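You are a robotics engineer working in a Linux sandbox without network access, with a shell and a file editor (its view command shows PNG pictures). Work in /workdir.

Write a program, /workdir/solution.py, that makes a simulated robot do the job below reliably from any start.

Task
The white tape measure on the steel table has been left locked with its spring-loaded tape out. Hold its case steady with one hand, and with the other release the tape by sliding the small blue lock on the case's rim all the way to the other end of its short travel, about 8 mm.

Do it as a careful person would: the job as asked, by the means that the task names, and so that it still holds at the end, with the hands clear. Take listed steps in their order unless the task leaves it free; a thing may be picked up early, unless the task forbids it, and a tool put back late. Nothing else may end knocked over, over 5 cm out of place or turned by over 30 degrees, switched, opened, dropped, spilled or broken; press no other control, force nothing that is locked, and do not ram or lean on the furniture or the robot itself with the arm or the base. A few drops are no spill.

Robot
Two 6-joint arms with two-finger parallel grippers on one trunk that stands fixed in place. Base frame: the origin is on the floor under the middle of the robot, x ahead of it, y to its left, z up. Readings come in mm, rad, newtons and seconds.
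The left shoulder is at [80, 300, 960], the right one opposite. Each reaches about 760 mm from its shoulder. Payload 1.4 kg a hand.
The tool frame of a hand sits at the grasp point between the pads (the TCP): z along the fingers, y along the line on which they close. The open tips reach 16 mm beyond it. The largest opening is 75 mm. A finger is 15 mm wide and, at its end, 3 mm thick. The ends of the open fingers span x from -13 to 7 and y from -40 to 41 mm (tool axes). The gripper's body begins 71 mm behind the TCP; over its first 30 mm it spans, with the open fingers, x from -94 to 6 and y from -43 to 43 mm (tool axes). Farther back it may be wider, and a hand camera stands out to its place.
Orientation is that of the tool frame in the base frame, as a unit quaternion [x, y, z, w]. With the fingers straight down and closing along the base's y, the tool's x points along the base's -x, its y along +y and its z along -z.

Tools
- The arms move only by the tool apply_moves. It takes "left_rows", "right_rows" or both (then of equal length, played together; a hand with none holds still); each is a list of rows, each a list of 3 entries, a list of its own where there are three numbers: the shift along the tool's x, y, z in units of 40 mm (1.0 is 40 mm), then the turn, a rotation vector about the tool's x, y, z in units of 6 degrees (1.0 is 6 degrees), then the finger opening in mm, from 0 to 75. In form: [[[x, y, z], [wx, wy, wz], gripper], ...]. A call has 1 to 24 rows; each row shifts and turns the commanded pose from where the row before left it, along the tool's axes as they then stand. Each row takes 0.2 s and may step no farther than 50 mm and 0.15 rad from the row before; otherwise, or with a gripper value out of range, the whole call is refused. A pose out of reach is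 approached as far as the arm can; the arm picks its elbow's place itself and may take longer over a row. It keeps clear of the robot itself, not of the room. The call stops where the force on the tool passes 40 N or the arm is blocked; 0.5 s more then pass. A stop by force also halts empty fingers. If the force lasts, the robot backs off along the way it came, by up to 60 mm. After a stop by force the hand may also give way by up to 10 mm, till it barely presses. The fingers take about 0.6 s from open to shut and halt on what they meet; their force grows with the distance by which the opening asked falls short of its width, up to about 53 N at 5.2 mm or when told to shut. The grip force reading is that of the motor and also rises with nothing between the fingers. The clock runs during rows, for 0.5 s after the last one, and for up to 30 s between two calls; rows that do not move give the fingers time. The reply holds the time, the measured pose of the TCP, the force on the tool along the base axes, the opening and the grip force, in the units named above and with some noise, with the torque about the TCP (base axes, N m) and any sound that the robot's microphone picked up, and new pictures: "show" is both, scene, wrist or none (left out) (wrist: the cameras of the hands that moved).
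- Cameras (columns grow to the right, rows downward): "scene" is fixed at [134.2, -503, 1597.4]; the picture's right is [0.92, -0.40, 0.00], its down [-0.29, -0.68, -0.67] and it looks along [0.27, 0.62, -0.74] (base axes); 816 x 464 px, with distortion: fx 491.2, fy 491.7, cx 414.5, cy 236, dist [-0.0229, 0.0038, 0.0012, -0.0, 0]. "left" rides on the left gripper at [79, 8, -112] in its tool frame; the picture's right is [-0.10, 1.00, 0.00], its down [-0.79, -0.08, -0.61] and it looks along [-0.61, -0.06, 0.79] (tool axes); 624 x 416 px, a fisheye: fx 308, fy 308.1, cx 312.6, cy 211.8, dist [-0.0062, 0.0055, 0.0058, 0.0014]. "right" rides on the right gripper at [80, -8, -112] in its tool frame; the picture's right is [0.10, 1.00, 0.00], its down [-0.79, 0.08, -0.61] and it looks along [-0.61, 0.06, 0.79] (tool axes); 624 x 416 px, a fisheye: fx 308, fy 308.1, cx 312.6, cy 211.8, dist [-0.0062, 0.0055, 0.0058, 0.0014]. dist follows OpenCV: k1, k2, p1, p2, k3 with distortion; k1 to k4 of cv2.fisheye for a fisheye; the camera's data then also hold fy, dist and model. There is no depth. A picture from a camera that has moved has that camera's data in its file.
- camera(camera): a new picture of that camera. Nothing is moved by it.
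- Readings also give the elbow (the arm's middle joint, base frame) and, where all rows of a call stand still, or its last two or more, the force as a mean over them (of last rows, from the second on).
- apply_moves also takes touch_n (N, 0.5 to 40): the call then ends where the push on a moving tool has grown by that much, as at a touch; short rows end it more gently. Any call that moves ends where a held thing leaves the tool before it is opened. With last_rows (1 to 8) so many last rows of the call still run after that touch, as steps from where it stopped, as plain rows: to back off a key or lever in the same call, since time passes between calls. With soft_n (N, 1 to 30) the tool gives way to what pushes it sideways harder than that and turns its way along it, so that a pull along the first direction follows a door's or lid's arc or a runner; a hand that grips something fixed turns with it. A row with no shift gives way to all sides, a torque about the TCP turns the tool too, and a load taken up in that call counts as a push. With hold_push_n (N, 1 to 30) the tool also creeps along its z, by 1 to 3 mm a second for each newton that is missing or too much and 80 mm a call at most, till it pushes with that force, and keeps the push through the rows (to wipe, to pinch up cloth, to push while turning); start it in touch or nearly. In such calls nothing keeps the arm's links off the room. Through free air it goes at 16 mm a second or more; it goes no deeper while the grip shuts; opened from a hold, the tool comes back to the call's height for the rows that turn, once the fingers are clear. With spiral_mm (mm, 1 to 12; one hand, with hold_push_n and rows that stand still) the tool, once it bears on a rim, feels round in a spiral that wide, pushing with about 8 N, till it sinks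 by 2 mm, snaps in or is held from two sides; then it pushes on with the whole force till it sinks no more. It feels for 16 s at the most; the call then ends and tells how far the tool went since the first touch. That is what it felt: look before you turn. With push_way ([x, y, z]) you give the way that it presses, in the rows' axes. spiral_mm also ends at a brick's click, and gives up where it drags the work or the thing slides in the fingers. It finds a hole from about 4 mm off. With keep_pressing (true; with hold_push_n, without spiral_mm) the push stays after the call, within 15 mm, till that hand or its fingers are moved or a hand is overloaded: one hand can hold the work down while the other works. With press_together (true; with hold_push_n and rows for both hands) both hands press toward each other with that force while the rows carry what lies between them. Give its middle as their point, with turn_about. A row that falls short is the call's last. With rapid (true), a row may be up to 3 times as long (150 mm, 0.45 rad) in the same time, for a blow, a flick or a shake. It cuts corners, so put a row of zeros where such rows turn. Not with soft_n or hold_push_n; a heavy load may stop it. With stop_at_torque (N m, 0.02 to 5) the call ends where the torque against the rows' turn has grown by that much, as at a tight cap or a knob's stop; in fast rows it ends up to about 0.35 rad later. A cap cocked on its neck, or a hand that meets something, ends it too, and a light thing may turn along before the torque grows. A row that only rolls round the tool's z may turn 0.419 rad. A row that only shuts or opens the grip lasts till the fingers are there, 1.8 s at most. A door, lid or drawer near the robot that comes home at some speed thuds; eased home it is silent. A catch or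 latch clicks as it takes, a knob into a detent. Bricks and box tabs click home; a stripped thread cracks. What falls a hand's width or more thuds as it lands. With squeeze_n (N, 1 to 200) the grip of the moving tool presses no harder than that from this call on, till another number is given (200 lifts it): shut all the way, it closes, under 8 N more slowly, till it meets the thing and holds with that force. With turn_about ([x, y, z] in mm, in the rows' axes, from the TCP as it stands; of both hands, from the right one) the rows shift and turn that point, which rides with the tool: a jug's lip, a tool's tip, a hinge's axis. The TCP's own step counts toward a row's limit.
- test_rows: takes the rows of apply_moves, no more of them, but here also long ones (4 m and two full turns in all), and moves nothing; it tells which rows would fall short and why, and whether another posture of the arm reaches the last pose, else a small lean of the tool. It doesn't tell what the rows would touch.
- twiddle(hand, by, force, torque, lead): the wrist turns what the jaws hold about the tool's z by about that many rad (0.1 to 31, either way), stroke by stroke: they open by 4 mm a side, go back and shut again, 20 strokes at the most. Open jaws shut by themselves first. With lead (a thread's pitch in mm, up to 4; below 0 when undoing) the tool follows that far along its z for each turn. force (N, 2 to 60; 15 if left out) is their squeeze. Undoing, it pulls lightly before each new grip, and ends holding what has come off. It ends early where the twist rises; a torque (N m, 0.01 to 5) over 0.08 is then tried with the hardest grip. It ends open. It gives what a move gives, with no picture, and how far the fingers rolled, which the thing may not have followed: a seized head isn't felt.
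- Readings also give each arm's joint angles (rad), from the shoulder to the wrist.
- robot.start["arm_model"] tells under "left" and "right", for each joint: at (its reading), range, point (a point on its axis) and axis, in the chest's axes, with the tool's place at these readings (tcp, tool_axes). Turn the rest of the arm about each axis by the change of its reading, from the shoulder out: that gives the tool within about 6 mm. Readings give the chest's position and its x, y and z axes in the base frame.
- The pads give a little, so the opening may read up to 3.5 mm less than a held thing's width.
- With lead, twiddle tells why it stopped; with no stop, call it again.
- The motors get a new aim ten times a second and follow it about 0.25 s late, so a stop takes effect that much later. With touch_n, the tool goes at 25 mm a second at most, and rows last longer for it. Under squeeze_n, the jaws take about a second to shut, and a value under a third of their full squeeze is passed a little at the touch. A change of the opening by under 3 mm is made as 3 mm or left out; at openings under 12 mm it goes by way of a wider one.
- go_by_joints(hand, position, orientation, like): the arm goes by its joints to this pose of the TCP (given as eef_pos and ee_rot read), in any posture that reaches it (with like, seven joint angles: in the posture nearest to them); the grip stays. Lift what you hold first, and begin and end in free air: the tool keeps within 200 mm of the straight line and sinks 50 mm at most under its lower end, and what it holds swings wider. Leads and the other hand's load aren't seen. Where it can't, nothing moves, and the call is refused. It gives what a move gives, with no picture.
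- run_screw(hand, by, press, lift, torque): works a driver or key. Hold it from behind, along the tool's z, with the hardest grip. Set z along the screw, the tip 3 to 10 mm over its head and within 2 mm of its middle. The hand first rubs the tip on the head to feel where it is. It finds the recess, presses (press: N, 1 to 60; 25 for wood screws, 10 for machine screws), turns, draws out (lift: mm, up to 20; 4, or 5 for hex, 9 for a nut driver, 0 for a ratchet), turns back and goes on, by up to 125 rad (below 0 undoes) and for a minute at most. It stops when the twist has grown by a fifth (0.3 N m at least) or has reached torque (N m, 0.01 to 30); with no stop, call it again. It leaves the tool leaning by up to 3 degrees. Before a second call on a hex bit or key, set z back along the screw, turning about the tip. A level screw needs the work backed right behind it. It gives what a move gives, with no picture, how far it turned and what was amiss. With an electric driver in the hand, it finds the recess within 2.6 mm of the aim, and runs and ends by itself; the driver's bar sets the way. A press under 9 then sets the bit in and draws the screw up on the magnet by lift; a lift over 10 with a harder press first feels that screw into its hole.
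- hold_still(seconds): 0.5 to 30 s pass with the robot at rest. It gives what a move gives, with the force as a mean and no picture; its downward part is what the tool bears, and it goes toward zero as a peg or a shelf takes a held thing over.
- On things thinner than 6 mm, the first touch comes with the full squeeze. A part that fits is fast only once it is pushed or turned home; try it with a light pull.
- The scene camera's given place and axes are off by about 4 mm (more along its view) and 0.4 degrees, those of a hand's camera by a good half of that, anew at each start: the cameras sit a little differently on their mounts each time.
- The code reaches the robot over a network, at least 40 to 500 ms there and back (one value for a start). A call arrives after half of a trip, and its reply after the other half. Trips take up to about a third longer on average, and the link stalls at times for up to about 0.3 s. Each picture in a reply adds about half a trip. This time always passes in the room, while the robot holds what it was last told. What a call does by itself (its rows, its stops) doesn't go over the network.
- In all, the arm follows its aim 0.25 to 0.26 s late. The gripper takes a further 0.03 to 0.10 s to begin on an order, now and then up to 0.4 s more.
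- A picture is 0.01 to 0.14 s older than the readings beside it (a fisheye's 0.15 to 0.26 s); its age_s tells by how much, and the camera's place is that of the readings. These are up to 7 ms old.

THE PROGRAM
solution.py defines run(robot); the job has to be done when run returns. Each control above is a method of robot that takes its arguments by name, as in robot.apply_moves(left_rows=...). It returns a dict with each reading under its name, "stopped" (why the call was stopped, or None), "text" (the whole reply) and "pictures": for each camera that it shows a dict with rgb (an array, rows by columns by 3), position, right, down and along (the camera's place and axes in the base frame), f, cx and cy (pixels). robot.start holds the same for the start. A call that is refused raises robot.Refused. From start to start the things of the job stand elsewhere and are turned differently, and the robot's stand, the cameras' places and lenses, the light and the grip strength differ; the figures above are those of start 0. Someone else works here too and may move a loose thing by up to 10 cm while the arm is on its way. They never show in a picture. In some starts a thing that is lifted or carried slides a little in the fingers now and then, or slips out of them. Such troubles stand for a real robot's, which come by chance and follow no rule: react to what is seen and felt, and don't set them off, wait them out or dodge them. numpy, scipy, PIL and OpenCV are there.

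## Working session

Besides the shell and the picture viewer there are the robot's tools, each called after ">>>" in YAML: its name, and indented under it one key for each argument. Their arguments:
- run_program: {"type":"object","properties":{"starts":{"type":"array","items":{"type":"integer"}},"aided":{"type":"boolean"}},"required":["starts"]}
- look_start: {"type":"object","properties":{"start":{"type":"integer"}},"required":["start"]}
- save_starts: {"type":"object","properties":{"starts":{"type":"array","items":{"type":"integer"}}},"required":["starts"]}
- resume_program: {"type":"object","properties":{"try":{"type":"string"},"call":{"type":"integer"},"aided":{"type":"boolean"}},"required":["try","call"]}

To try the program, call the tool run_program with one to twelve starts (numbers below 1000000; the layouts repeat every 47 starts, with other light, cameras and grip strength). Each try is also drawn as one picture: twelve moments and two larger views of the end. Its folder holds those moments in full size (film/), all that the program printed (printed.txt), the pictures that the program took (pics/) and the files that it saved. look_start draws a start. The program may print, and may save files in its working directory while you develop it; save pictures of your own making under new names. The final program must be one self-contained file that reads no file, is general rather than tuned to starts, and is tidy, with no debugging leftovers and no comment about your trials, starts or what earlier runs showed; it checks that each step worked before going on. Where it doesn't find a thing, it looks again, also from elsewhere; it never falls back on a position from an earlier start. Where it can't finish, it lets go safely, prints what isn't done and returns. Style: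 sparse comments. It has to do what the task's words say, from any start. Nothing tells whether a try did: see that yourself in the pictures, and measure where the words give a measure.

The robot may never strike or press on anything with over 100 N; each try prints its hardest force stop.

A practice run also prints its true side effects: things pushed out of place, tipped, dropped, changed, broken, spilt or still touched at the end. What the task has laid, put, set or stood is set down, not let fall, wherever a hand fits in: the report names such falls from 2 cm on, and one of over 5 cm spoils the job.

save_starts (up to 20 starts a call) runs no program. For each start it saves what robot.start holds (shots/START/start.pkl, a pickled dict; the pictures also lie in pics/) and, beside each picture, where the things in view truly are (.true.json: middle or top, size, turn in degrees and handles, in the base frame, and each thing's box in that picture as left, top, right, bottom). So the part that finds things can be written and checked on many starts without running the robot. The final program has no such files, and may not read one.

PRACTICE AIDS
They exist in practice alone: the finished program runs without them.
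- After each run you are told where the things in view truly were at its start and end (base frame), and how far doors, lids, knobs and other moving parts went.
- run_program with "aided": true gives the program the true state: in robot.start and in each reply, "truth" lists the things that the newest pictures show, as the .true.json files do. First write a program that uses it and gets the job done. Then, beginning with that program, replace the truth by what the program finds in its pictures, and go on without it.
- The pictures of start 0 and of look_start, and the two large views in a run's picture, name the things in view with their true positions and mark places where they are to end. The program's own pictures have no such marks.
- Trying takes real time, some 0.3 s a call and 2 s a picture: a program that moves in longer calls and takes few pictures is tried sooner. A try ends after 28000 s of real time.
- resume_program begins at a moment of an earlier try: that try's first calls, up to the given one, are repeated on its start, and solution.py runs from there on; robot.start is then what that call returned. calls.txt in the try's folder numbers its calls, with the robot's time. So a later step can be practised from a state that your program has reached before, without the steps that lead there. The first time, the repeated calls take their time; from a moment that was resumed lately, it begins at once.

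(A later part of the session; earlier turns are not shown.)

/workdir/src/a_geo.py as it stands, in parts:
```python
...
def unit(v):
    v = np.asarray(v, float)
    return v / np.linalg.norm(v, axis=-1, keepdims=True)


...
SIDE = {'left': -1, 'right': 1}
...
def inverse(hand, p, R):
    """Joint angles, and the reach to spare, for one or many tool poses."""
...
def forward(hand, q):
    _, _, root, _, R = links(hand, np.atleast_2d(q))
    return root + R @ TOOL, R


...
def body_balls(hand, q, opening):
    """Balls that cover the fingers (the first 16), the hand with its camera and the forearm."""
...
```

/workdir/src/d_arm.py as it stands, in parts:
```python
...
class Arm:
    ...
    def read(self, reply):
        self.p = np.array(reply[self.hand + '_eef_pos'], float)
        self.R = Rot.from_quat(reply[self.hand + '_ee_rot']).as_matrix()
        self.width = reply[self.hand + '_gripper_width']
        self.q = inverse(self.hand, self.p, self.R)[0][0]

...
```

View /workdir/runs/010_start0/film.png

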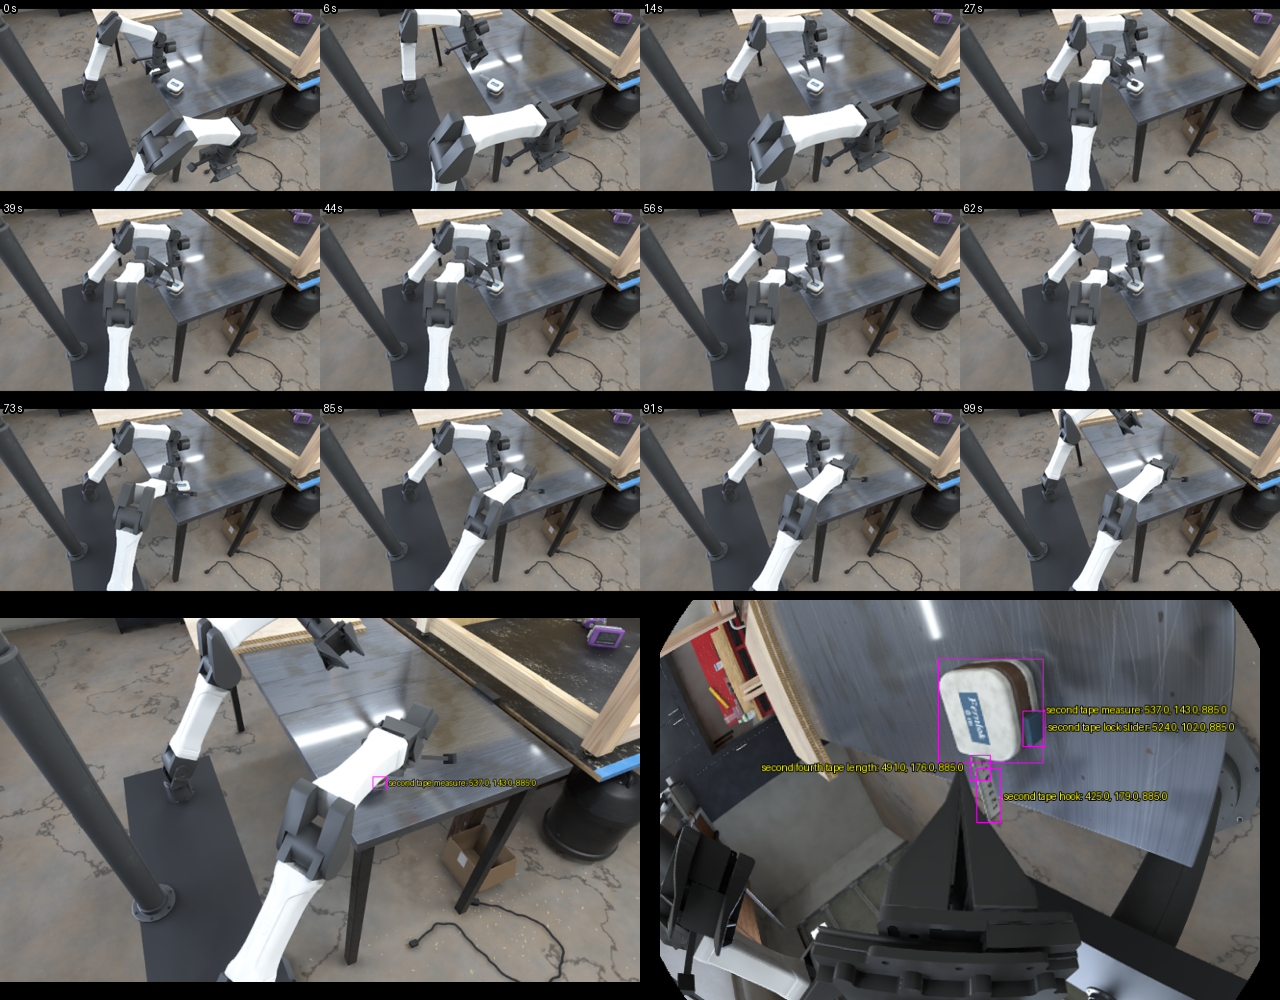

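```bash
cd /workdir && cat runs/010_start0/calls.txt | head -24; cat > x1.py <<'E'

def run(robot):
    import pickle,re
    arms={}
    r=robot.start
    print([k for k in r])
    r=robot.hold_still(seconds=.5)
    out=[]
    rng=np.random.default_rng(0)
    P={h:(np.array(r[h+'_eef_pos']),Rot.from_quat(r[h+'_ee_rot']).as_matrix(),r[h+'_gripper_width']) for h in SIDE}
    for k in range(60):
        h='left' if k%2 else 'right'; o='right' if k%2 else 'left'
        p,R,w=P[h]
        d=unit(unit(P[o][0]-P[o][1][:,2]*rng.uniform(0,120)-p)+rng.normal(size=3)*.5); rv=rng.normal(size=3)*.01
        g=[75,75,0,0][k%4]
        rows=[[(R.T@d*6/40).tolist(),[0,0,0],g]]*24
        t=robot.test_rows(**{h+'_rows':rows})
        if k<3: print({a:b for a,b in t.items()})
        out.append((h,d,g,t['text']))
    pickle.dump((P,out),open('probe.pkl','wb'))
E
cat src/a_geo.py x1.py > solution.py
```

```text
1 2.1 s apply_moves
2 2.5 s camera
3 4.9 s apply_moves
4 5.3 s camera
5 6.2 s camera
6 14.1 s apply_moves
7 14.6 s camera
8 20.9 s apply_moves
9 22.0 s apply_moves
10 22.5 s camera
11 27.1 s apply_moves
12 27.6 s camera
13 30.9 s apply_moves
14 31.3 s camera
15 33.7 s apply_moves
16 34.1 s camera
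17 36.2 s apply_moves
18 36.7 s camera
19 38.2 s apply_moves
20 38.7 s camera
21 40.2 s apply_moves
22 40.6 s camera
23 42.1 s apply_moves
24 42.6 s camera
```

>>> resume_program:
  try: "runs/010_start0"
  call: 17
  aided: true

```text
start 0: the program ran to its end; ended at 66 s after 61 calls; force stops 0; side effects: none; picture: runs/011_start0/film.png
truly, at the start (base frame, mm): second tape measure middle [493.0, 166.0, 885.0], turned 120.0 degrees; second tape lock slider middle [450.0, 157.0, 885.0], slid to 8.0 (shut 0.0, open 8.0); second tape hook middle [467.0, 281.0, 885.0], slid to 90.5 (shut 0.0, open 275.0); second fourth tape length middle [498.0, 222.0, 885.0], slid to 35.5 (shut 0.0, open 220.0)
truly, at the end (base frame, mm): second tape measure middle [493.0, 166.0, 885.0], turned 120.0 degrees; second tape lock slider middle [450.0, 157.0, 885.0], slid to 8.0 (shut 0.0, open 8.0); second fourth tape length middle [498.0, 222.0, 885.0], slid to 35.5 (shut 0.0, open 220.0); second tape hook middle [467.0, 281.0, 885.0], slid to 90.5 (shut 0.0, open 275.0)
truly, parts that move: second tape lock slider slides from 0 (shut) to 8 (open) mm: 8 at the start, 8 to 8 on the way, 8 at the end; second tape hook slides from 0 (shut) to 275 (open) mm: 90.5 at the start, 90.5 to 90.5 on the way, 90.5 at the end; second fourth tape length slides from 0 (shut) to 220 (open) mm: 35.5 at the start, 35.5 to 35.5 on the way, 35.5 at the end
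, 'moves': 'slides', 'axis': [-0.5, 0.87, 0.0], 'now': 90.5, 'shut_open': [0.0, 275.0]}], 'pictures': {}}
{'stopped': None, 'text': 'left hand would fall short: row 15, 16, 17, 18, 19, 20, 21, 22, 23, 24 (row 15: the arm would meet the other arm; short by 6.0 mm and 0.0 rad; no clear posture reaches the last pose from here)', 'left hand would fall short': 'row 15, 16, 17, 18, 19, 20, 21, 22, 23, 24 (row 15: the arm would meet the other arm; short by 6.0 mm and 0.0 rad; no clear posture reaches the last pose from here)', 'truth': [{'name': 'second tape measure', 'centre': [493.0, 166.0, 885.0], 'size': [81.0, 77.0, 40.0], 'yaw': 120.0, 'tilt': 0, 'foot_top_z': [865.0, 905.0]}, {'name': 'second tape lock slider', 'centre': [450.0, 157.0, 885.0], 'handles': [[447.0, 156.0, 885.0]], 'moves': 'slides', 'axis': [-0.5, 0.87, 0.0], 'now': 8.0, 'shut_open': [0.0, 8.0]}, {'name': 'second fourth tape length', 'centre': [498.0, 222.0, 885.0], 'moves': 'slides', 'axis': [-0.5, 0.87, 0.0], 'now': 35.5, 'shut_open': [0.0, 220.0]}, {'name': 'second tape hook', 'centre': [467.0, 281.0, 885.0], 'handles': [[464.0, 302.0, 885.0]], 'moves': 'slides', 'axis': [-0.5, 0.87, 0.0], 'now': 90.5, 'shut_open': [0.0, 275.0]}], 'pictures': {}}
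{'stopped': None, 'text': 'right hand would fall short: row 15, 16, 17, 18, 19, 20, 21, 22, 23, 24 (row 15: the arm is stretched; short by 6.0 mm and 0.0 rad; no clear posture reaches the last pose from here; it does with the tool turned by [0.419, -0.227, 0.227] rad about the base axes)', 'right hand would fall short': 'row 15, 16, 17, 18, 19, 20, 21, 22, 23, 24 (row 15: the arm is stretched; short by 6.0 mm and 0.0 rad; no clear posture reaches the last pose from here; it does with the tool turned by [0.419, -0.227, 0.227] rad about the base axes)', 'truth': [{'name': 'second tape measure', 'centre': [493.0, 166.0, 885.0], 'size': [81.0, 77.0, 40.0], 'yaw': 120.0, 'tilt': 0, 'foot_top_z': [865.0, 905.0]}, {'name': 'second tape lock slider', 'centre': [450.0, 157.0, 885.0], 'handles': [[447.0, 156.0, 885.0]], 'moves': 'slides', 'axis': [-0.5, 0.87, 0.0], 'now': 8.0, 'shut_open': [0.0, 8.0]}, {'name': 'second fourth tape length', 'centre': [498.0, 222.0, 885.0], 'moves': 'slides', 'axis': [-0.5, 0.87, 0.0], 'now': 35.5, 'shut_open': [0.0, 220.0]}, {'name': 'second tape hook', 'centre': [467.0, 281.0, 885.0], 'handles': [[464.0, 302.0, 885.0]], 'moves': 'slides', 'axis': [-0.5, 0.87, 0.0], 'now': 90.5, 'shut_open': [0.0, 275.0]}], 'pictures': {}}
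```

```bash
cd /workdir && cat > t10.py <<'E'
import pickle,re,sys
exec(open('src/a_geo.py').read())
np.set_printoptions(precision=2,suppress=True,linewidth=200)
P,out=pickle.load(open(f'runs/{sys.argv[1]}/probe.pkl','rb'))
print({h:(P[h][0],P[h][2]) for h in P})
for h,d,g,t in out:
    o='left' if h=='right' else 'right'
    m=re.search(r'\(row (\d+): ([^;]*); short by ([\d.]+)',t)
    B=body_balls(o,inverse(o,*P[o][:2])[0],P[o][2])
    def G(s,w):
        A=body_balls(h,inverse(h,P[h][0]+d*s,P[h][1])[0],w)
        D=np.linalg.norm(A[0][0][:,None]-B[0][0],axis=-1)-A[1][:,None]-B[1]
        return D.min().round(0),tuple(int(x) for x in np.unravel_index(D.argmin(),D.shape))
    if not m: print(h,g,'free, min gap',min(G(s,P[h][2]) for s in range(0,145,6))); continue
    s=int(m[1])*6-float(m[3])
    print(h,g,m[2][8:22],'s',s,'gap now-open',G(s,P[h][2]),'asked',G(s,g),'min on way',min(G(x,P[h][2]) for x in np.linspace(0,s,20)))
E
python3 t10.py 011_start0
```

```text
{'left': (array([505.1, 165.8, 939.8]), 40.0), 'right': (array([424.1, 183.8, 976.9]), 75.1)}
right 75 would meet the s 0.0 gap now-open (np.float64(7.0), (0, 21)) asked (np.float64(7.0), (0, 21)) min on way (np.float64(7.0), (0, 21))
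left 75 would meet the s 84.0 gap now-open (np.float64(-25.0), (22, 3)) asked (np.float64(-25.0), (22, 3)) min on way (np.float64(-37.0), (21, 1))
right 0 is stretched s 84.0 gap now-open (np.float64(-26.0), (20, 24)) asked (np.float64(-26.0), (20, 24)) min on way (np.float64(-28.0), (4, 27))
left 0 would meet the s 138.0 gap now-open (np.float64(-25.0), (12, 16)) asked (np.float64(-29.0), (12, 6)) min on way (np.float64(-28.0), (21, 7))
right 75 is stretched s 128.0 gap now-open (np.float64(-43.0), (18, 24)) asked (np.float64(-43.0), (18, 24)) min on way (np.float64(-43.0), (18, 24))
left 75 free, min gap (np.float64(-37.0), (12, 18))
right 0 is stretched s 78.0 gap now-open (np.float64(-30.0), (0, 20)) asked (np.float64(-26.0), (3, 21)) min on way (np.float64(-30.0), (0, 20))
left 0 free, min gap (np.float64(-39.0), (17, 4))
right 75 free, min gap (np.float64(-22.0), (28, 24))
left 75 free, min gap (np.float64(-15.0), (10, 4))
right 0 would meet the s 0.0 gap now-open (np.float64(7.0), (0, 21)) asked (np.float64(26.0), (0, 12)) min on way (np.float64(7.0), (0, 21))
left 0 free, min gap (np.float64(4.0), (12, 0))
right 75 would meet the s 0.0 gap now-open (np.float64(7.0), (0, 21)) asked (np.float64(7.0), (0, 21)) min on way (np.float64(7.0), (0, 21))
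left 75 free, min gap (np.float64(-39.0), (19, 5))
right 0 would meet the s 0.0 gap now-open (np.float64(7.0), (0, 21)) asked (np.float64(26.0), (0, 12)) min on way (np.float64(7.0), (0, 21))
left 0 would meet the s 120.0 gap now-open (np.float64(-40.0), (24, 20)) asked (np.float64(-40.0), (24, 20)) min on way (np.float64(-48.0), (24, 20))
right 75 would meet the s 0.0 gap now-open (np.float64(7.0), (0, 21)) asked (np.float64(7.0), (0, 21)) min on way (np.float64(7.0), (0, 21))
left 75 free, min gap (np.float64(-3.0), (10, 0))
right 0 would meet the s 126.0 gap now-open (np.float64(-31.0), (16, 21)) asked (np.float64(-31.0), (16, 21)) min on way (np.float64(-40.0), (6, 21))
left 0 at its end (1  s 90.0 gap now-open (np.float64(10.0), (10, 2)) asked (np.float64(28.0), (11, 1)) min on way (np.float64(-4.0), (12, 0))
right 75 would meet the s 0.0 gap now-open (np.float64(7.0), (0, 21)) asked (np.float64(7.0), (0, 21)) min on way (np.float64(7.0), (0, 21))
left 75 free, min gap (np.float64(-31.0), (13, 4))
right 0 free, min gap (np.float64(-33.0), (4, 24))
left 0 would meet the s 103.0 gap now-open (np.float64(-29.0), (21, 20)) asked (np.float64(-29.0), (21, 20)) min on way (np.float64(-34.0), (21, 2))
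right 75 would meet the s 0.0 gap now-open (np.float64(7.0), (0, 21)) asked (np.float64(7.0), (0, 21)) min on way (np.float64(7.0), (0, 21))
left 75 free, min gap (np.float64(-29.0), (14, 2))
right 0 is stretched s 81.0 gap now-open (np.float64(-25.0), (0, 20)) asked (np.float64(-21.0), (3, 21)) min on way (np.float64(-25.0), (0, 20))
left 0 would meet the s 72.0 gap now-open (np.float64(-24.0), (22, 0)) asked (np.float64(-24.0), (22, 0)) min on way (np.float64(-27.0), (21, 0))
right 75 would meet the s 0.0 gap now-open (np.float64(7.0), (0, 21)) asked (np.float64(7.0), (0, 21)) min on way (np.float64(7.0), (0, 21))
left 75 free, min gap (np.float64(-2.0), (12, 0))
right 0 would meet the s 0.0 gap now-open (np.float64(7.0), (0, 21)) asked (np.float64(26.0), (0, 12)) min on way (np.float64(7.0), (0, 21))
left 0 free, min gap (np.float64(-22.0), (10, 4))
right 75 would meet the s 0.0 gap now-open (np.float64(7.0), (0, 21)) asked (np.float64(7.0), (0, 21)) min on way (np.float64(7.0), (0, 21))
left 75 free, min gap (np.float64(-28.0), (12, 7))
right 0 would meet the s 0.0 gap now-open (np.float64(7.0), (0, 21)) asked (np.float64(26.0), (0, 12)) min on way (np.float64(7.0), (0, 21))
left 0 at its end (1  s 130.0 gap now-open (np.float64(-2.0), (11, 4)) asked (np.float64(15.0), (11, 4)) min on way (np.float64(-10.0), (12, 0))
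right 75 is stretched s 92.0 gap now-open (np.float64(-27.0), (20, 24)) asked (np.float64(-27.0), (20, 24)) min on way (np.float64(-27.0), (20, 24))
left 75 would meet the s 0.0 gap now-open (np.float64(7.0), (21, 0)) asked (np.float64(7.0), (21, 0)) min on way (np.float64(7.0), (21, 0))
right 0 is stretched s 101.0 gap now-open (np.float64(-30.0), (5, 21)) asked (np.float64(-29.0), (4, 12)) min on way (np.float64(-35.0), (3, 21))
left 0 would meet the s 96.0 gap now-open (np.float64(-27.0), (20, 2)) asked (np.float64(-27.0), (20, 2)) min on way (np.float64(-31.0), (21, 3))
right 75 would meet the s 0.0 gap now-open (np.float64(7.0), (0, 21)) asked (np.float64(7.0), (0, 21)) min on way (np.float64(7.0), (0, 21))
left 75 free, min gap (np.float64(-37.0), (21, 16))
right 0 would meet the s 0.0 gap now-open (np.float64(7.0), (0, 21)) asked (np.float64(26.0), (0, 12)) min on way (np.float64(7.0), (0, 21))
left 0 would meet the s 51.0 gap now-open (np.float64(5.0), (24, 4)) asked (np.float64(5.0), (24, 4)) min on way (np.float64(5.0), (24, 4))
right 75 would meet the s 0.0 gap now-open (np.float64(7.0), (0, 21)) asked (np.float64(7.0), (0, 21)) min on way (np.float64(7.0), (0, 21))
left 75 would meet the s 108.0 gap now-open (np.float64(-34.0), (21, 20)) asked (np.float64(-34.0), (21, 20)) min on way (np.float64(-40.0), (21, 2))
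right 0 would meet the s 0.0 gap now-open (np.float64(7.0), (0, 21)) asked (np.float64(26.0), (0, 12)) min on way (np.float64(7.0), (0, 21))
left 0 would meet the s 104.0 gap now-open (np.float64(-27.0), (24, 20)) asked (np.float64(-27.0), (24, 20)) min on way (np.float64(-27.0), (24, 20))
right 75 is stretched s 104.0 gap now-open (np.float64(-14.0), (4, 24)) asked (np.float64(-14.0), (4, 24)) min on way (np.float64(-29.0), (4, 24))
left 75 would meet the s 75.0 gap now-open (np.float64(-16.0), (22, 1)) asked (np.float64(-22.0), (12, 9)) min on way (np.float64(-22.0), (21, 0))
right 0 would meet the s 0.0 gap now-open (np.float64(7.0), (0, 21)) asked (np.float64(26.0), (0, 12)) min on way (np.float64(7.0), (0, 21))
left 0 free, min gap (np.float64(-7.0), (10, 7))
right 75 free, min gap (np.float64(-29.0), (7, 24))
left 75 free, min gap (np.float64(-28.0), (10, 3))
right 0 would meet the s 0.0 gap now-open (np.float64(7.0), (0, 21)) asked (np.float64(26.0), (0, 12)) min on way (np.float64(7.0), (0, 21))
left 0 would meet the s 85.0 gap now-open (np.float64(-26.0), (22, 3)) asked (np.float64(-26.0), (22, 3)) min on way (np.float64(-38.0), (21, 1))
right 75 is stretched s 120.0 gap now-open (np.float64(-44.0), (18, 24)) asked (np.float64(-44.0), (18, 24)) min on way (np.float64(-44.0), (18, 24))
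left 75 free, min gap (np.float64(-30.0), (13, 5))
right 0 would meet the s 0.0 gap now-open (np.float64(7.0), (0, 21)) asked (np.float64(26.0), (0, 12)) min on way (np.float64(7.0), (0, 21))
left 0 would meet the s 102.0 gap now-open (np.float64(-34.0), (20, 2)) asked (np.float64(-34.0), (20, 2)) min on way (np.float64(-34.0), (20, 2))
```

```bash
cd /workdir && python3 - <<'E'
import pickle,numpy as np
np.set_printoptions(precision=2,suppress=True,linewidth=200)
P,out=pickle.load(open(f'runs/011_start0/probe.pkl','rb'))
print(P)
for h,d,g,t in out[:30]: print(h,d,t[:230].replace('hand would fall short','HWFS'))
E
```

```text
{'left': (array([505.1, 165.8, 939.8]), array([[-0.25, -0.97,  0.01],
       [-0.84,  0.21, -0.51],
       [ 0.49, -0.13, -0.86]]), 40.0), 'right': (array([424.1, 183.8, 976.9]), array([[ 0.49, -0.62,  0.61],
       [-0.85, -0.22,  0.47],
       [-0.16, -0.75, -0.64]]), 75.1)}
right [0.78 0.52 0.35] right HWFS: row 1, 2, 3, 4, 5, 6, 7, 8, 9, 10, 11, 12, 13, 14, 15, 16, 17, 18, 19, 20, 21, 22, 23, 24 (row 1: the arm would meet the other arm; short by 6.0 mm and 0.0 rad; no clear posture reaches the last pose f
left [-0.82 -0.54  0.18] left HWFS: row 15, 16, 17, 18, 19, 20, 21, 22, 23, 24 (row 15: the arm would meet the other arm; short by 6.0 mm and 0.0 rad; no clear posture reaches the last pose from here)
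right [0.89 0.03 0.45] right HWFS: row 15, 16, 17, 18, 19, 20, 21, 22, 23, 24 (row 15: the arm is stretched; short by 6.0 mm and 0.0 rad; no clear posture reaches the last pose from here; it does with the tool turned by [0.419, -0.227, 
left [-0.79  0.18  0.59] left HWFS: row 24 (row 24: the arm would meet the other arm; short by 6.0 mm and 0.0 rad; no clear posture reaches the last pose from here; it does with the tool turned by [-0.262, 0.052, -0.035] rad about the bas
right [ 0.94 -0.23  0.25] right HWFS: row 22, 23 (row 22: the arm is stretched; short by 4.0 mm and 0.0 rad; no clear posture reaches the last pose from here; it does with the tool turned by [0.14, -0.227, -0.052] rad about the base axes)
left [-0.8  -0.04  0.6 ] every row is in reach
right [0.96 0.25 0.09] right HWFS: row 14, 15, 16, 17, 18, 19, 20, 21, 22, 23, 24 (row 14: the arm is stretched; short by 6.0 mm and 0.0 rad; no clear posture reaches the last pose from here)
left [-0.55 -0.67  0.5 ] every row is in reach
right [ 0.93 -0.33 -0.15] every row is in reach
left [-0.44 -0.15  0.88] every row is in reach
right [0.86 0.5  0.01] right HWFS: row 1, 2, 3, 4, 5, 6, 7, 8, 9, 10, 11, 12, 13, 14, 15, 16, 17, 18, 19, 20, 21, 22, 23, 24 (row 1: the arm would meet the other arm; short by 6.0 mm and 0.0 rad; no clear posture reaches the last pose f
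left [-0.59  0.67  0.45] every row is in reach
right [0.71 0.34 0.62] right HWFS: row 1, 2, 3, 4, 5, 6, 7, 8, 9, 10, 11, 12, 13, 14, 15, 16, 17, 18, 19, 20, 21, 22, 23, 24 (row 1: the arm would meet the other arm; short by 6.0 mm and 0.0 rad; no clear posture reaches the last pose f
left [-0.76 -0.4   0.52] every row is in reach
right [0.35 0.48 0.8 ] right HWFS: row 1, 2, 3, 4, 5, 6, 7, 8, 9, 10, 11, 12, 13, 14, 15, 16, 17, 18, 19, 20, 21, 22, 23, 24 (row 1: the arm would meet the other arm; short by 6.0 mm and 0.0 rad; no clear posture reaches the last pose f
left [-0.9   0.1  -0.43] left HWFS: row 21, 22, 23, 24 (row 21: the arm would meet the other arm; short by 6.0 mm and 0.0 rad; no clear posture reaches the last pose from here; it does with the tool turned by [-0.07, -0.227, 0.122] rad ab
right [0.83 0.56 0.05] right HWFS: row 1, 2, 3, 4, 5, 6, 7, 8, 9, 10, 11, 12, 13, 14, 15, 16, 17, 18, 19, 20, 21, 22, 23, 24 (row 1: the arm would meet the other arm; short by 6.0 mm and 0.0 rad; no clear posture reaches the last pose f
left [-0.56  0.46  0.69] every row is in reach
right [ 0.87  0.01 -0.49] right HWFS: row 22, 23, 24 (row 22: the arm would meet the other arm; short by 6.0 mm and 0.0 rad; no clear posture reaches the last pose from here; it does with the tool turned by [0.14, -0.227, -0.052] rad about
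left [-0.18 -0.05  0.98] left HWFS: row 16, 18, 20, 22, 24 (row 16: joint 4 at its end (1 is at the shoulder); short by 6.0 mm and 0.0 rad; no clear posture reaches the last pose from here; it does with the tool turned by [-0.07, -0.227, 
right [0.74 0.42 0.53] right HWFS: row 1, 2, 3, 4, 5, 6, 7, 8, 9, 10, 11, 12, 13, 14, 15, 16, 17, 18, 19, 20, 21, 22, 23, 24 (row 1: the arm would meet the other arm; short by 6.0 mm and 0.0 rad; no clear posture reaches the last pose f
left [-0.57 -0.37  0.73] every row is in reach
right [ 0.68 -0.34  0.65] every row is in reach
left [-0.82 -0.4   0.4 ] left HWFS: row 18, 19, 20, 21, 22, 23, 24 (row 18: the arm would meet the other arm; short by 5.0 mm and 0.0 rad; no clear posture reaches the last pose from here; it does with the tool turned by [0.07, 0.227, -0.
right [0.93 0.25 0.26] right HWFS: row 1, 2, 3, 4, 6, 7, 8, 9, 21, 22, 23, 24 (row 1: the arm would meet the other arm; short by 6.0 mm and 0.0 rad; no clear posture reaches the last pose from here)
left [-0.52 -0.55  0.65] every row is in reach
right [0.98 0.15 0.15] right HWFS: row 14, 15, 16, 17, 18, 19, 20, 21, 22, 23, 24 (row 14: the arm is stretched; short by 3.0 mm and 0.0 rad; no clear posture reaches the last pose from here; it does with the tool turned by [0.419, -0.2
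left [-0.71 -0.7  -0.07] left HWFS: row 13, 14, 15, 16, 17, 18, 19, 20, 21, 22, 23, 24 (row 13: the arm would meet the other arm; short by 6.0 mm and 0.0 rad; no clear posture reaches the last pose from here)
right [0.23 0.24 0.94] right HWFS: row 1, 2, 3, 4, 5, 6, 7, 8, 9, 10, 11, 12, 13, 14, 15, 16, 17, 18, 19, 20, 21, 22, 23, 24 (row 1: the arm would meet the other arm; short by 6.0 mm and 0.0 rad; no clear posture reaches the last pose f
left [-0.73  0.47  0.49] every row is in reach
```

View /workdir/runs/011_start0/film.png

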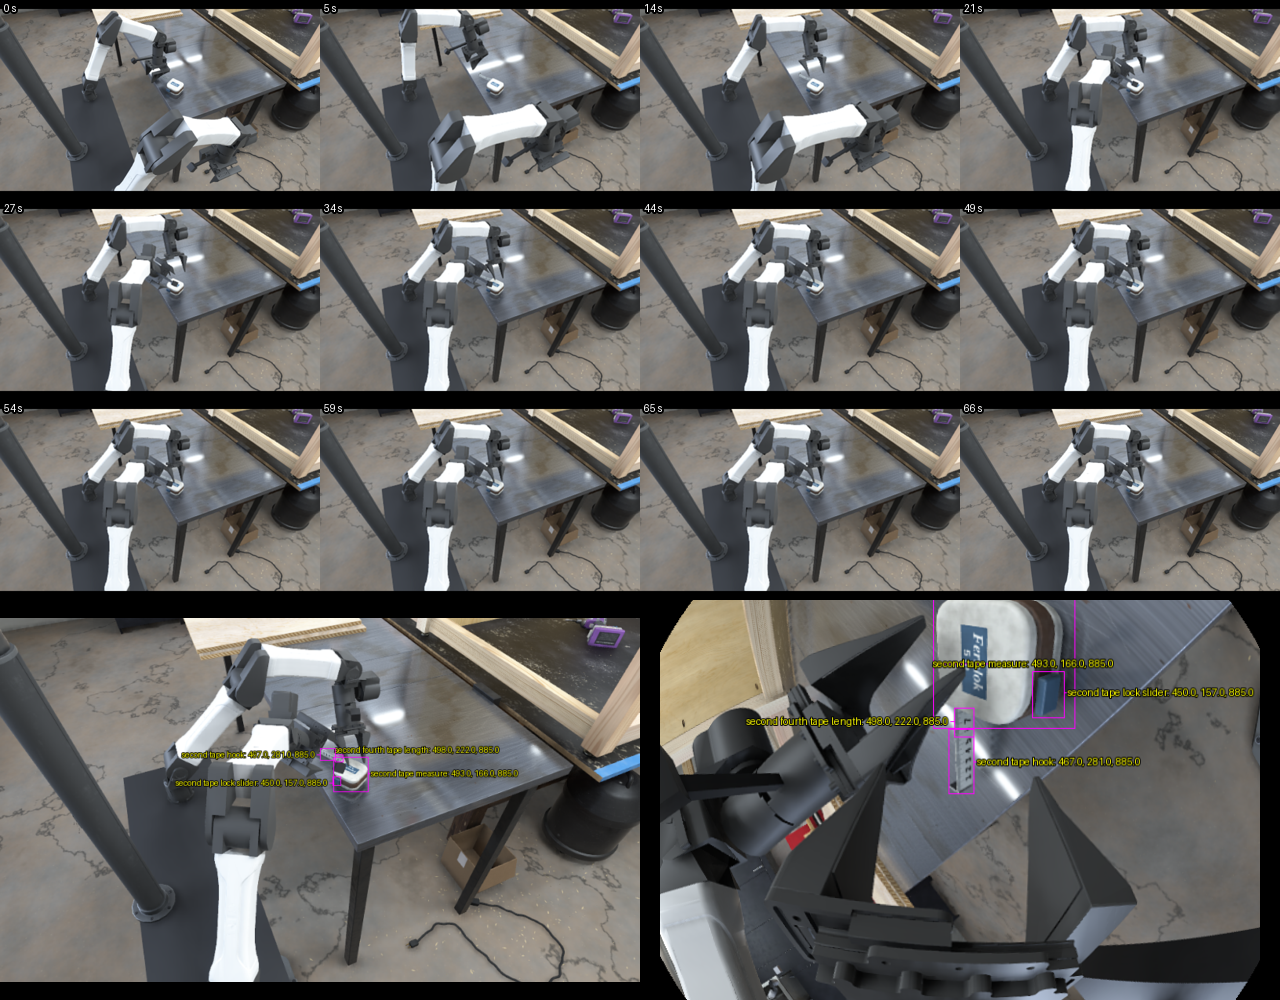

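```bash
cd /workdir && sed -n 20,36p runs/009_start15/calls.txt; sed -i 's/range(60)/range(160)/; s/if k<3: print.*//; s/d=unit(unit(P\[o\]\[0\]-P\[o\]\[1\]\[:,2\]\*rng.uniform(0,120)-p)+rng.normal(size=3)\*.5)/d=unit(unit(P[o][0]-P[o][1][:,2]*rng.uniform(-40,160)-p)+rng.normal(size=3)*.5)/; s/h=.left. if k%2 else .right.; o=.right. if k%2 else .left./h="left" if k%4 else "right"; o="right" if k%4 else "left"/' x1.py && cat src/a_geo.py x1.py > solution.py; cat x1.py
```

```text
20 28.6 s apply_moves
21 28.9 s camera
22 30.9 s apply_moves
23 31.1 s camera
24 35.6 s apply_moves
25 36.8 s apply_moves
26 37.1 s camera
27 39.2 s apply_moves
28 40.8 s apply_moves
29 41.0 s camera
30 42.6 s apply_moves
31 44.0 s apply_moves
32 45.1 s apply_moves
33 45.4 s camera
34 46.8 s apply_moves
35 48.0 s apply_moves
36 49.1 s apply_moves

def run(robot):
    import pickle,re
    arms={}
    r=robot.start
    print([k for k in r])
    r=robot.hold_still(seconds=.5)
    out=[]
    rng=np.random.default_rng(0)
    P={h:(np.array(r[h+'_eef_pos']),Rot.from_quat(r[h+'_ee_rot']).as_matrix(),r[h+'_gripper_width']) for h in SIDE}
    for k in range(160):
        h="left" if k%4 else "right"; o="right" if k%4 else "left"
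        p,R,w=P[h]
        d=unit(unit(P[o][0]-P[o][1][:,2]*rng.uniform(-40,160)-p)+rng.normal(size=3)*.5); rv=rng.normal(size=3)*.01
        g=[75,75,0,0][k%4]
        rows=[[(R.T@d*6/40).tolist(),[0,0,0],g]]*24
        t=robot.test_rows(**{h+'_rows':rows})
        
        out.append((h,d,g,t['text']))
    pickle.dump((P,out),open('probe.pkl','wb'))
```

>>> resume_program:
  try: "runs/009_start15"
  call: 33
  aided: true

```text
start 15: the program ran to its end; ended at 91 s after 161 calls; force stops 0; side effects: second tape measure is still touched; picture: runs/012_start15/film.png
truly, at the start (base frame, mm): second tape measure middle [491.0, -78.0, 885.0], turned 59.0 degrees; second tape lock slider middle [462.0, -44.0, 885.0], slid to 8.0 (shut 0.0, open 8.0); second fourth tape length middle [543.0, -55.0, 885.0], slid to 35.5 (shut 0.0, open 220.0); second tape hook middle [579.0, 0.0, 885.0], slid to 90.5 (shut 0.0, open 275.0)
truly, at the end (base frame, mm): second tape measure middle [491.0, -78.0, 885.0], turned 59.0 degrees; second tape lock slider middle [463.0, -44.0, 885.0], slid to 8.0 (shut 0.0, open 8.0); second fourth tape length middle [543.0, -55.0, 885.0], slid to 34.7 (shut 0.0, open 220.0); second tape hook middle [579.0, 0.0, 885.0], slid to 89.7 (shut 0.0, open 275.0)
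truly, parts that move: second tape lock slider slides from 0 (shut) to 8 (open) mm: 8 at the start, 8 to 8 on the way, 8 at the end; second fourth tape length slides from 0 (shut) to 220 (open) mm: 35.5 at the start, 34.7 to 35.5 on the way, 34.7 at the end; second tape hook slides from 0 (shut) to 275 (open) mm: 90.5 at the start, 89.7 to 90.5 on the way, 89.7 at the end
['stopped', 'text', 't', 'left_eef_pos', 'left_ee_rot', 'left_contact_force', 'left_ft_torque', 'left_gripper_width', 'left_gripper_force', 'left_joint angles', 'left_elbow', 'right_eef_pos', 'right_ee_rot', 'right_contact_force', 'right_ft_torque', 'right_gripper_width', 'right_gripper_force', 'right_joint angles', 'right_elbow', 'chest position', 'chest axes', 'taken', 'truth', 'pictures', 'arm_model']
```

```bash
cd /workdir && cat > t10.py <<'E'
import pickle,re,sys
exec(open('src/a_geo.py').read())
np.set_printoptions(precision=2,suppress=True,linewidth=200)
P,out=pickle.load(open(f'runs/{sys.argv[1]}/probe.pkl','rb'))
Q={h:inverse(h,*P[h][:2])[0] for h in P}; C=dict(Q); C['right']=Q['right']+[0.006, 0.138, 0.083, 0.089, 0.268, 0.003]
print({h:(P[h][0],P[h][2],forward(h,C[h])[0]) for h in P})
for h,d,g,t in sorted(out,key=lambda x:x[0]):
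    o='left' if h=='right' else 'right'
    m=re.search(r'\(row (\d+): ([^;]*); short by ([\d.]+)',t)
    p,R=forward(h,C[h])
    def G(s,qo):
        B=body_balls(o,qo,P[o][2]); A=body_balls(h,inverse(h,p+d*s,R)[0],P[h][2])
        D=np.linalg.norm(A[0][0][:,None]-B[0][0],axis=-1)-A[1][:,None]-B[1]
        return int(D.min()),tuple(int(x) for x in np.unravel_index(D.argmin(),D.shape))
    if not m: print(h,g,'free, min gap',min(G(s,Q[o]) for s in range(0,145,6)),'ghost',min(G(s,C[o]) for s in range(0,145,6))); continue
    s=int(m[1])*6-float(m[3])
    print(h,g,m[2][8:22],'s',s,'gap meas',G(s,Q[o]),'ghost',G(s,C[o]))
E
python3 t10.py 012_start15 | awk 'NR==1 || NR%2==0'
```

```text
{'left': (array([467.8, -12.9, 897. ]), 0.0, array([[467.8, -12.9, 897. ]])), 'right': (array([490.3, -85.7, 919.6]), 43.9, array([[ 440.27, -129.55,  813.96]]))}
left 75 free, min gap (-46, (28, 24)) ghost (-29, (6, 24))
left 0 can't take tha s 132.0 gap meas (-25, (18, 24)) ghost (6, (11, 24))
left 0 can't take tha s 82.0 gap meas (3, (0, 9)) ghost (-4, (1, 24))
left 75 can't take tha s 107.0 gap meas (-12, (20, 24)) ghost (-2, (0, 24))
left 0 at its end (1  s 133.0 gap meas (77, (2, 24)) ghost (81, (0, 24))
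left 0 free, min gap (25, (18, 24)) ghost (19, (1, 24))
left 75 can't take tha s 80.0 gap meas (16, (24, 24)) ghost (7, (0, 24))
left 0 can't take tha s 83.0 gap meas (19, (20, 24)) ghost (-3, (0, 24))
left 0 can't take tha s 119.0 gap meas (-12, (20, 24)) ghost (-15, (11, 24))
left 75 can't take tha s 125.0 gap meas (-27, (20, 24)) ghost (2, (11, 24))
left 0 free, min gap (-47, (28, 24)) ghost (-34, (18, 24))
left 0 free, min gap (52, (0, 0)) ghost (40, (2, 24))
left 75 free, min gap (44, (0, 0)) ghost (31, (0, 24))
left 0 can't take tha s 120.0 gap meas (-5, (20, 24)) ghost (17, (0, 24))
left 0 free, min gap (-45, (28, 24)) ghost (-41, (18, 24))
left 75 free, min gap (-38, (28, 24)) ghost (-24, (3, 24))
left 0 free, min gap (4, (24, 0)) ghost (15, (24, 24))
left 0 free, min gap (-1, (18, 24)) ghost (6, (1, 24))
left 75 can't take tha s 109.0 gap meas (-17, (4, 10)) ghost (-35, (21, 24))
left 0 can't take tha s 84.0 gap meas (13, (0, 9)) ghost (-6, (1, 24))
left 0 can't take tha s 78.0 gap meas (10, (24, 24)) ghost (17, (10, 24))
left 75 can't take tha s 94.0 gap meas (-1, (0, 10)) ghost (-21, (1, 24))
left 0 free, min gap (25, (28, 24)) ghost (26, (2, 24))
left 0 is stretched s 137.0 gap meas (-22, (20, 9)) ghost (-37, (25, 24))
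left 75 free, min gap (-24, (18, 24)) ghost (-5, (1, 24))
left 0 free, min gap (-44, (28, 24)) ghost (-40, (19, 24))
left 0 free, min gap (-8, (18, 24)) ghost (2, (1, 24))
left 75 can't take tha s 106.0 gap meas (-17, (3, 9)) ghost (-33, (12, 24))
left 0 free, min gap (38, (1, 24)) ghost (25, (0, 24))
left 0 can't take tha s 114.0 gap meas (-20, (20, 24)) ghost (2, (0, 24))
left 75 can't take tha s 89.0 gap meas (25, (24, 4)) ghost (12, (24, 24))
left 0 free, min gap (2, (16, 24)) ghost (9, (1, 24))
left 0 free, min gap (52, (0, 0)) ghost (40, (2, 24))
left 75 can't take tha s 97.0 gap meas (1, (20, 24)) ghost (-6, (0, 24))
left 0 can't take tha s 97.0 gap meas (46, (24, 24)) ghost (50, (0, 24))
left 0 can't take tha s 107.0 gap meas (-12, (4, 8)) ghost (-11, (21, 24))
left 75 can't take tha s 109.0 gap meas (-20, (20, 24)) ghost (-9, (1, 24))
left 0 free, min gap (3, (16, 24)) ghost (9, (1, 24))
left 0 can't take tha s 90.0 gap meas (-13, (0, 9)) ghost (-17, (10, 24))
left 75 can't take tha s 118.0 gap meas (-17, (28, 24)) ghost (-23, (13, 24))
left 0 free, min gap (37, (0, 0)) ghost (31, (2, 24))
left 0 free, min gap (16, (20, 24)) ghost (12, (0, 24))
left 75 free, min gap (12, (20, 24)) ghost (9, (0, 24))
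left 0 can't take tha s 103.0 gap meas (-24, (2, 9)) ghost (-27, (12, 24))
left 0 can't take tha s 139.0 gap meas (-27, (2, 20)) ghost (-13, (14, 24))
left 75 can't take tha s 90.0 gap meas (19, (20, 24)) ghost (4, (0, 24))
left 0 can't take tha s 91.0 gap meas (3, (2, 8)) ghost (4, (21, 24))
left 0 can't take tha s 138.0 gap meas (-31, (18, 24)) ghost (16, (11, 24))
left 75 can't take tha s 90.0 gap meas (24, (24, 4)) ghost (7, (24, 24))
left 0 can't take tha s 100.0 gap meas (-6, (20, 24)) ghost (-22, (1, 24))
left 0 can't take tha s 136.0 gap meas (-32, (28, 24)) ghost (-21, (14, 24))
left 75 can't take tha s 118.0 gap meas (-24, (20, 24)) ghost (-4, (11, 24))
left 0 free, min gap (-29, (20, 2)) ghost (-50, (22, 24))
left 0 would meet the s 138.0 gap meas (-12, (20, 9)) ghost (-13, (22, 24))
left 75 free, min gap (-56, (28, 24)) ghost (-35, (17, 24))
left 0 free, min gap (-19, (24, 2)) ghost (-11, (26, 24))
left 0 can't take tha s 76.0 gap meas (11, (24, 24)) ghost (21, (10, 24))
left 75 can't take tha s 136.0 gap meas (-29, (18, 24)) ghost (13, (11, 24))
left 0 can't take tha s 98.0 gap meas (-9, (1, 10)) ghost (-29, (10, 24))
left 0 can't take tha s 109.0 gap meas (40, (20, 24)) ghost (37, (0, 24))
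right 75 at its end (1  s 82.0 gap meas (-28, (24, 20)) ghost (-28, (24, 20))
right 75 at its end (1  s 113.0 gap meas (-16, (24, 6)) ghost (-16, (24, 6))
right 75 at its end (1  s 82.0 gap meas (-30, (24, 20)) ghost (-30, (24, 20))
right 75 at its end (1  s 112.0 gap meas (-19, (24, 18)) ghost (-19, (24, 18))
right 75 at its end (1  s 82.0 gap meas (-18, (24, 20)) ghost (-18, (24, 20))
right 75 at its end (1  s 94.0 gap meas (-18, (24, 20)) ghost (-18, (24, 20))
right 75  6 at its end  s 126.0 gap meas (48, (24, 24)) ghost (48, (24, 24))
right 75 at its end (1  s 82.0 gap meas (-7, (24, 20)) ghost (-7, (24, 20))
right 75 at its end (1  s 88.0 gap meas (-42, (24, 20)) ghost (-42, (24, 20))
right 75 at its end (1  s 118.0 gap meas (-2, (24, 18)) ghost (-2, (24, 18))
right 75 at its end (1  s 88.0 gap meas (1, (24, 12)) ghost (1, (24, 12))
right 75 free, min gap (-6, (24, 0)) ghost (-6, (24, 0))
right 75 at its end (1  s 88.0 gap meas (-8, (24, 20)) ghost (-8, (24, 20))
right 75 at its end (1  s 82.0 gap meas (2, (24, 4)) ghost (2, (24, 4))
right 75 at its end (1  s 78.0 gap meas (-11, (24, 4)) ghost (-11, (24, 4))
right 75 at its end (1  s 106.0 gap meas (1, (24, 10)) ghost (1, (24, 10))
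right 75 at its end (1  s 113.0 gap meas (-22, (24, 24)) ghost (-22, (24, 24))
right 75 at its end (1  s 107.0 gap meas (-5, (24, 10)) ghost (-5, (24, 10))
right 75 at its end (1  s 82.0 gap meas (-5, (24, 12)) ghost (-5, (24, 12))
right 75 free, min gap (20, (24, 24)) ghost (20, (24, 24))
```

```bash
cd /workdir && cat >> t10.py <<'E'
import collections
print(collections.Counter(re.search(r'\(row (\d+): ([^;]*)',t)[2] if '(row' in t else t for h,d,g,t in out))
for h,d,g,t in out:
    if h=='left' and '(row' in t:
        m=re.search(r'\(row (\d+): ([^;]*); short by ([\d.]+)',t); s=int(m[1])*6-float(m[3]); p,R=forward(h,C[h])
        print('##',m[2][:25],inverse(h,p+d*s,R),t[:60])
E
python3 t10.py 012_start15 | grep -E "Counter|##" | head -40
```

```text
Counter({"the arm can't take that pose from this posture": 65, 'every row is in reach': 53, 'joint 6 at its end (1 is at the shoulder)': 34, 'the arm would meet the other arm': 4, 'joint 4 at its end (1 is at the shoulder)': 2, 'joint 4, 6 at its end (1 is at the shoulder)': 1, 'the arm is stretched': 1})
## the arm can't take that p (array([[0.65, 1.13, 0.24, 1.36, 1.29, 1.53]]), array([-1.03])) left hand would fall short: row 23, 24 (row 23: the arm can'
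## the arm can't take that p (array([[0.66, 1.11, 0.24, 1.38, 1.29, 1.53]]), array([-0.19])) left hand would fall short: row 24 (row 24: the arm can't ta
## the arm can't take that p (array([[0.52, 1.22, 0.24, 1.31, 1.24, 1.4 ]]), array([-0.73])) left hand would fall short: row 15, 16, 17, 18, 19, 20, 21, 
## the arm can't take that p (array([[0.6 , 1.2 , 0.24, 1.3 , 1.27, 1.48]]), array([-1.15])) left hand would fall short: row 19, 20, 21, 22, 23, 24 (row 
## the arm can't take that p (array([[0.55, 1.11, 0.24, 1.4 , 1.25, 1.43]]), array([-0.17])) left hand would fall short: row 19, 20, 21, 22, 23, 24 (row 
## the arm can't take that p (array([[0.47, 1.22, 0.24, 1.32, 1.22, 1.35]]), array([-2.34])) left hand would fall short: row 14, 15, 16, 17, 18, 19, 20, 
## joint 4 at its end (1 is  (array([[0.36, 1.04, 0.24, 1.54, 1.18, 1.24]]), array([-2.18])) left hand would fall short: row 23, 24 (row 23: joint 4 at i
## the arm can't take that p (array([[0.66, 1.09, 0.32, 1.31, 1.29, 1.54]]), array([0.46])) left hand would fall short: row 24 (row 24: the arm can't ta
## the arm would meet the ot (array([[0.68, 0.87, 1.46, 0.39, 1.3 , 1.55]]), array([92.91])) left hand would fall short: row 24 (row 24: the arm would me
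## the arm can't take that p (array([[0.48, 1.19, 0.24, 1.34, 1.22, 1.36]]), array([-0.79])) left hand would fall short: row 14, 15, 16, 17, 18, 19, 20, 
## the arm can't take that p (array([[0.58, 1.33, 0.24, 1.18, 1.26, 1.46]]), array([-0.12])) left hand would fall short: row 19, 20, 21, 22, 23, 24 (row 
## the arm can't take that p (array([[0.5 , 1.18, 0.24, 1.35, 1.23, 1.38]]), array([-0.06])) left hand would fall short: row 15, 16, 17, 18, 19, 20, 21, 
## the arm can't take that p (array([[0.6 , 1.11, 0.24, 1.39, 1.27, 1.48]]), array([-0.79])) left hand would fall short: row 21, 22, 23, 24 (row 21: the 
## the arm can't take that p (array([[0.63, 1.16, 0.27, 1.3 , 1.28, 1.51]]), array([0.05])) left hand would fall short: row 21, 22, 23, 24 (row 21: the 
## the arm can't take that p (array([[0.66, 1.16, 0.24, 1.32, 1.29, 1.54]]), array([-1.03])) left hand would fall short: row 23, 24 (row 23: the arm can'
## the arm can't take that p (array([[0.63, 1.13, 0.24, 1.36, 1.28, 1.51]]), array([-0.91])) left hand would fall short: row 22, 23, 24 (row 22: the arm 
## the arm can't take that p (array([[0.55, 1.22, 0.24, 1.29, 1.25, 1.44]]), array([-1.72])) left hand would fall short: row 16, 17, 18, 19, 20, 21, 22, 
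## the arm can't take that p (array([[0.48, 1.16, 0.35, 1.26, 1.22, 1.37]]), array([0.84])) left hand would fall short: row 14, 15, 16, 17, 18, 19, 20, 
## the arm can't take that p (array([[0.6 , 1.09, 0.24, 1.41, 1.27, 1.49]]), array([-0.8])) left hand would fall short: row 22, 23, 24 (row 22: the arm 
## the arm can't take that p (array([[0.54, 1.07, 0.24, 1.45, 1.25, 1.43]]), array([-0.47])) left hand would fall short: row 21, 22, 23, 24 (row 21: the 
## the arm can't take that p (array([[0.5 , 1.25, 0.32, 1.21, 1.23, 1.38]]), array([0.37])) left hand would fall short: row 14, 15, 16, 17, 18, 19, 20, 
## the arm can't take that p (array([[0.61, 1.23, 0.24, 1.27, 1.27, 1.49]]), array([-0.32])) left hand would fall short: row 19, 20, 21, 22, 23, 24 (row 
## the arm can't take that p (array([[0.61, 1.26, 0.32, 1.16, 1.27, 1.49]]), array([0.36])) left hand would fall short: row 19, 20, 21, 22, 23, 24 (row 
## the arm can't take that p (array([[0.51, 1.19, 0.24, 1.34, 1.24, 1.4 ]]), array([-0.34])) left hand would fall short: row 15, 16, 17, 18, 19, 20, 21, 
## the arm can't take that p (array([[0.47, 1.24, 0.24, 1.3 , 1.22, 1.36]]), array([-2.78])) left hand would fall short: row 14, 15, 16, 17, 18, 19, 20, 
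## the arm can't take that p (array([[0.56, 1.2 , 0.24, 1.31, 1.25, 1.44]]), array([-0.58])) left hand would fall short: row 17, 18, 19, 20, 21, 22, 23, 
## the arm can't take that p (array([[0.57, 1.25, 0.24, 1.26, 1.26, 1.46]]), array([-0.77])) left hand would fall short: row 17, 18, 19, 20, 21, 22, 23, 
## the arm is stretched (array([[0.61, 1.42, 0.24, 1.08, 1.27, 1.49]]), array([-0.68])) left hand would fall short: row 24 (row 24: the arm is stret
## the arm can't take that p (array([[0.47, 1.1 , 0.24, 1.44, 1.22, 1.35]]), array([-1.52])) left hand would fall short: row 18, 19, 20, 21, 22, 23, 24 (
## the arm can't take that p (array([[0.64, 1.25, 0.32, 1.16, 1.28, 1.52]]), array([0.38])) left hand would fall short: row 21, 22, 23, 24 (row 21: the 
## the arm can't take that p (array([[0.58, 1.19, 0.24, 1.31, 1.26, 1.46]]), array([-2.42])) left hand would fall short: row 18, 19, 20, 21, 22, 23, 24 (
## the arm can't take that p (array([[0.6 , 1.25, 0.29, 1.2 , 1.27, 1.48]]), array([0.14])) left hand would fall short: row 19, 20, 21, 22, 23, 24 (row 
## the arm can't take that p (array([[0.57, 1.1 , 0.24, 1.41, 1.26, 1.45]]), array([-0.59])) left hand would fall short: row 20, 21, 22, 23, 24 (row 20: 
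## the arm can't take that p (array([[0.6 , 1.21, 0.24, 1.29, 1.27, 1.48]]), array([-0.71])) left hand would fall short: row 18, 19, 20, 21, 22, 23, 24 (
## the arm can't take that p (array([[0.48, 1.34, 0.24, 1.2 , 1.23, 1.37]]), array([-0.87])) left hand would fall short: row 16, 17, 18, 19, 20, 21, 22, 
## the arm can't take that p (array([[0.67, 1.33, 0.26, 1.13, 1.3 , 1.54]]), array([0.03])) left hand would fall short: row 24 (row 24: the arm can't ta
## the arm can't take that p (array([[0.52, 1.13, 0.24, 1.39, 1.24, 1.4 ]]), array([-0.58])) left hand would fall short: row 17, 18, 19, 20, 21, 22, 23, 
## the arm can't take that p (array([[0.39, 1.14, 0.24, 1.43, 1.19, 1.27]]), array([-1.11])) left hand would fall short: row 17, 18, 19, 20, 21, 22, 23, 
## the arm can't take that p (array([[0.52, 1.27, 0.24, 1.25, 1.24, 1.41]]), array([-0.33])) left hand would fall short: row 15, 16, 17, 18, 19, 20, 21, 
```

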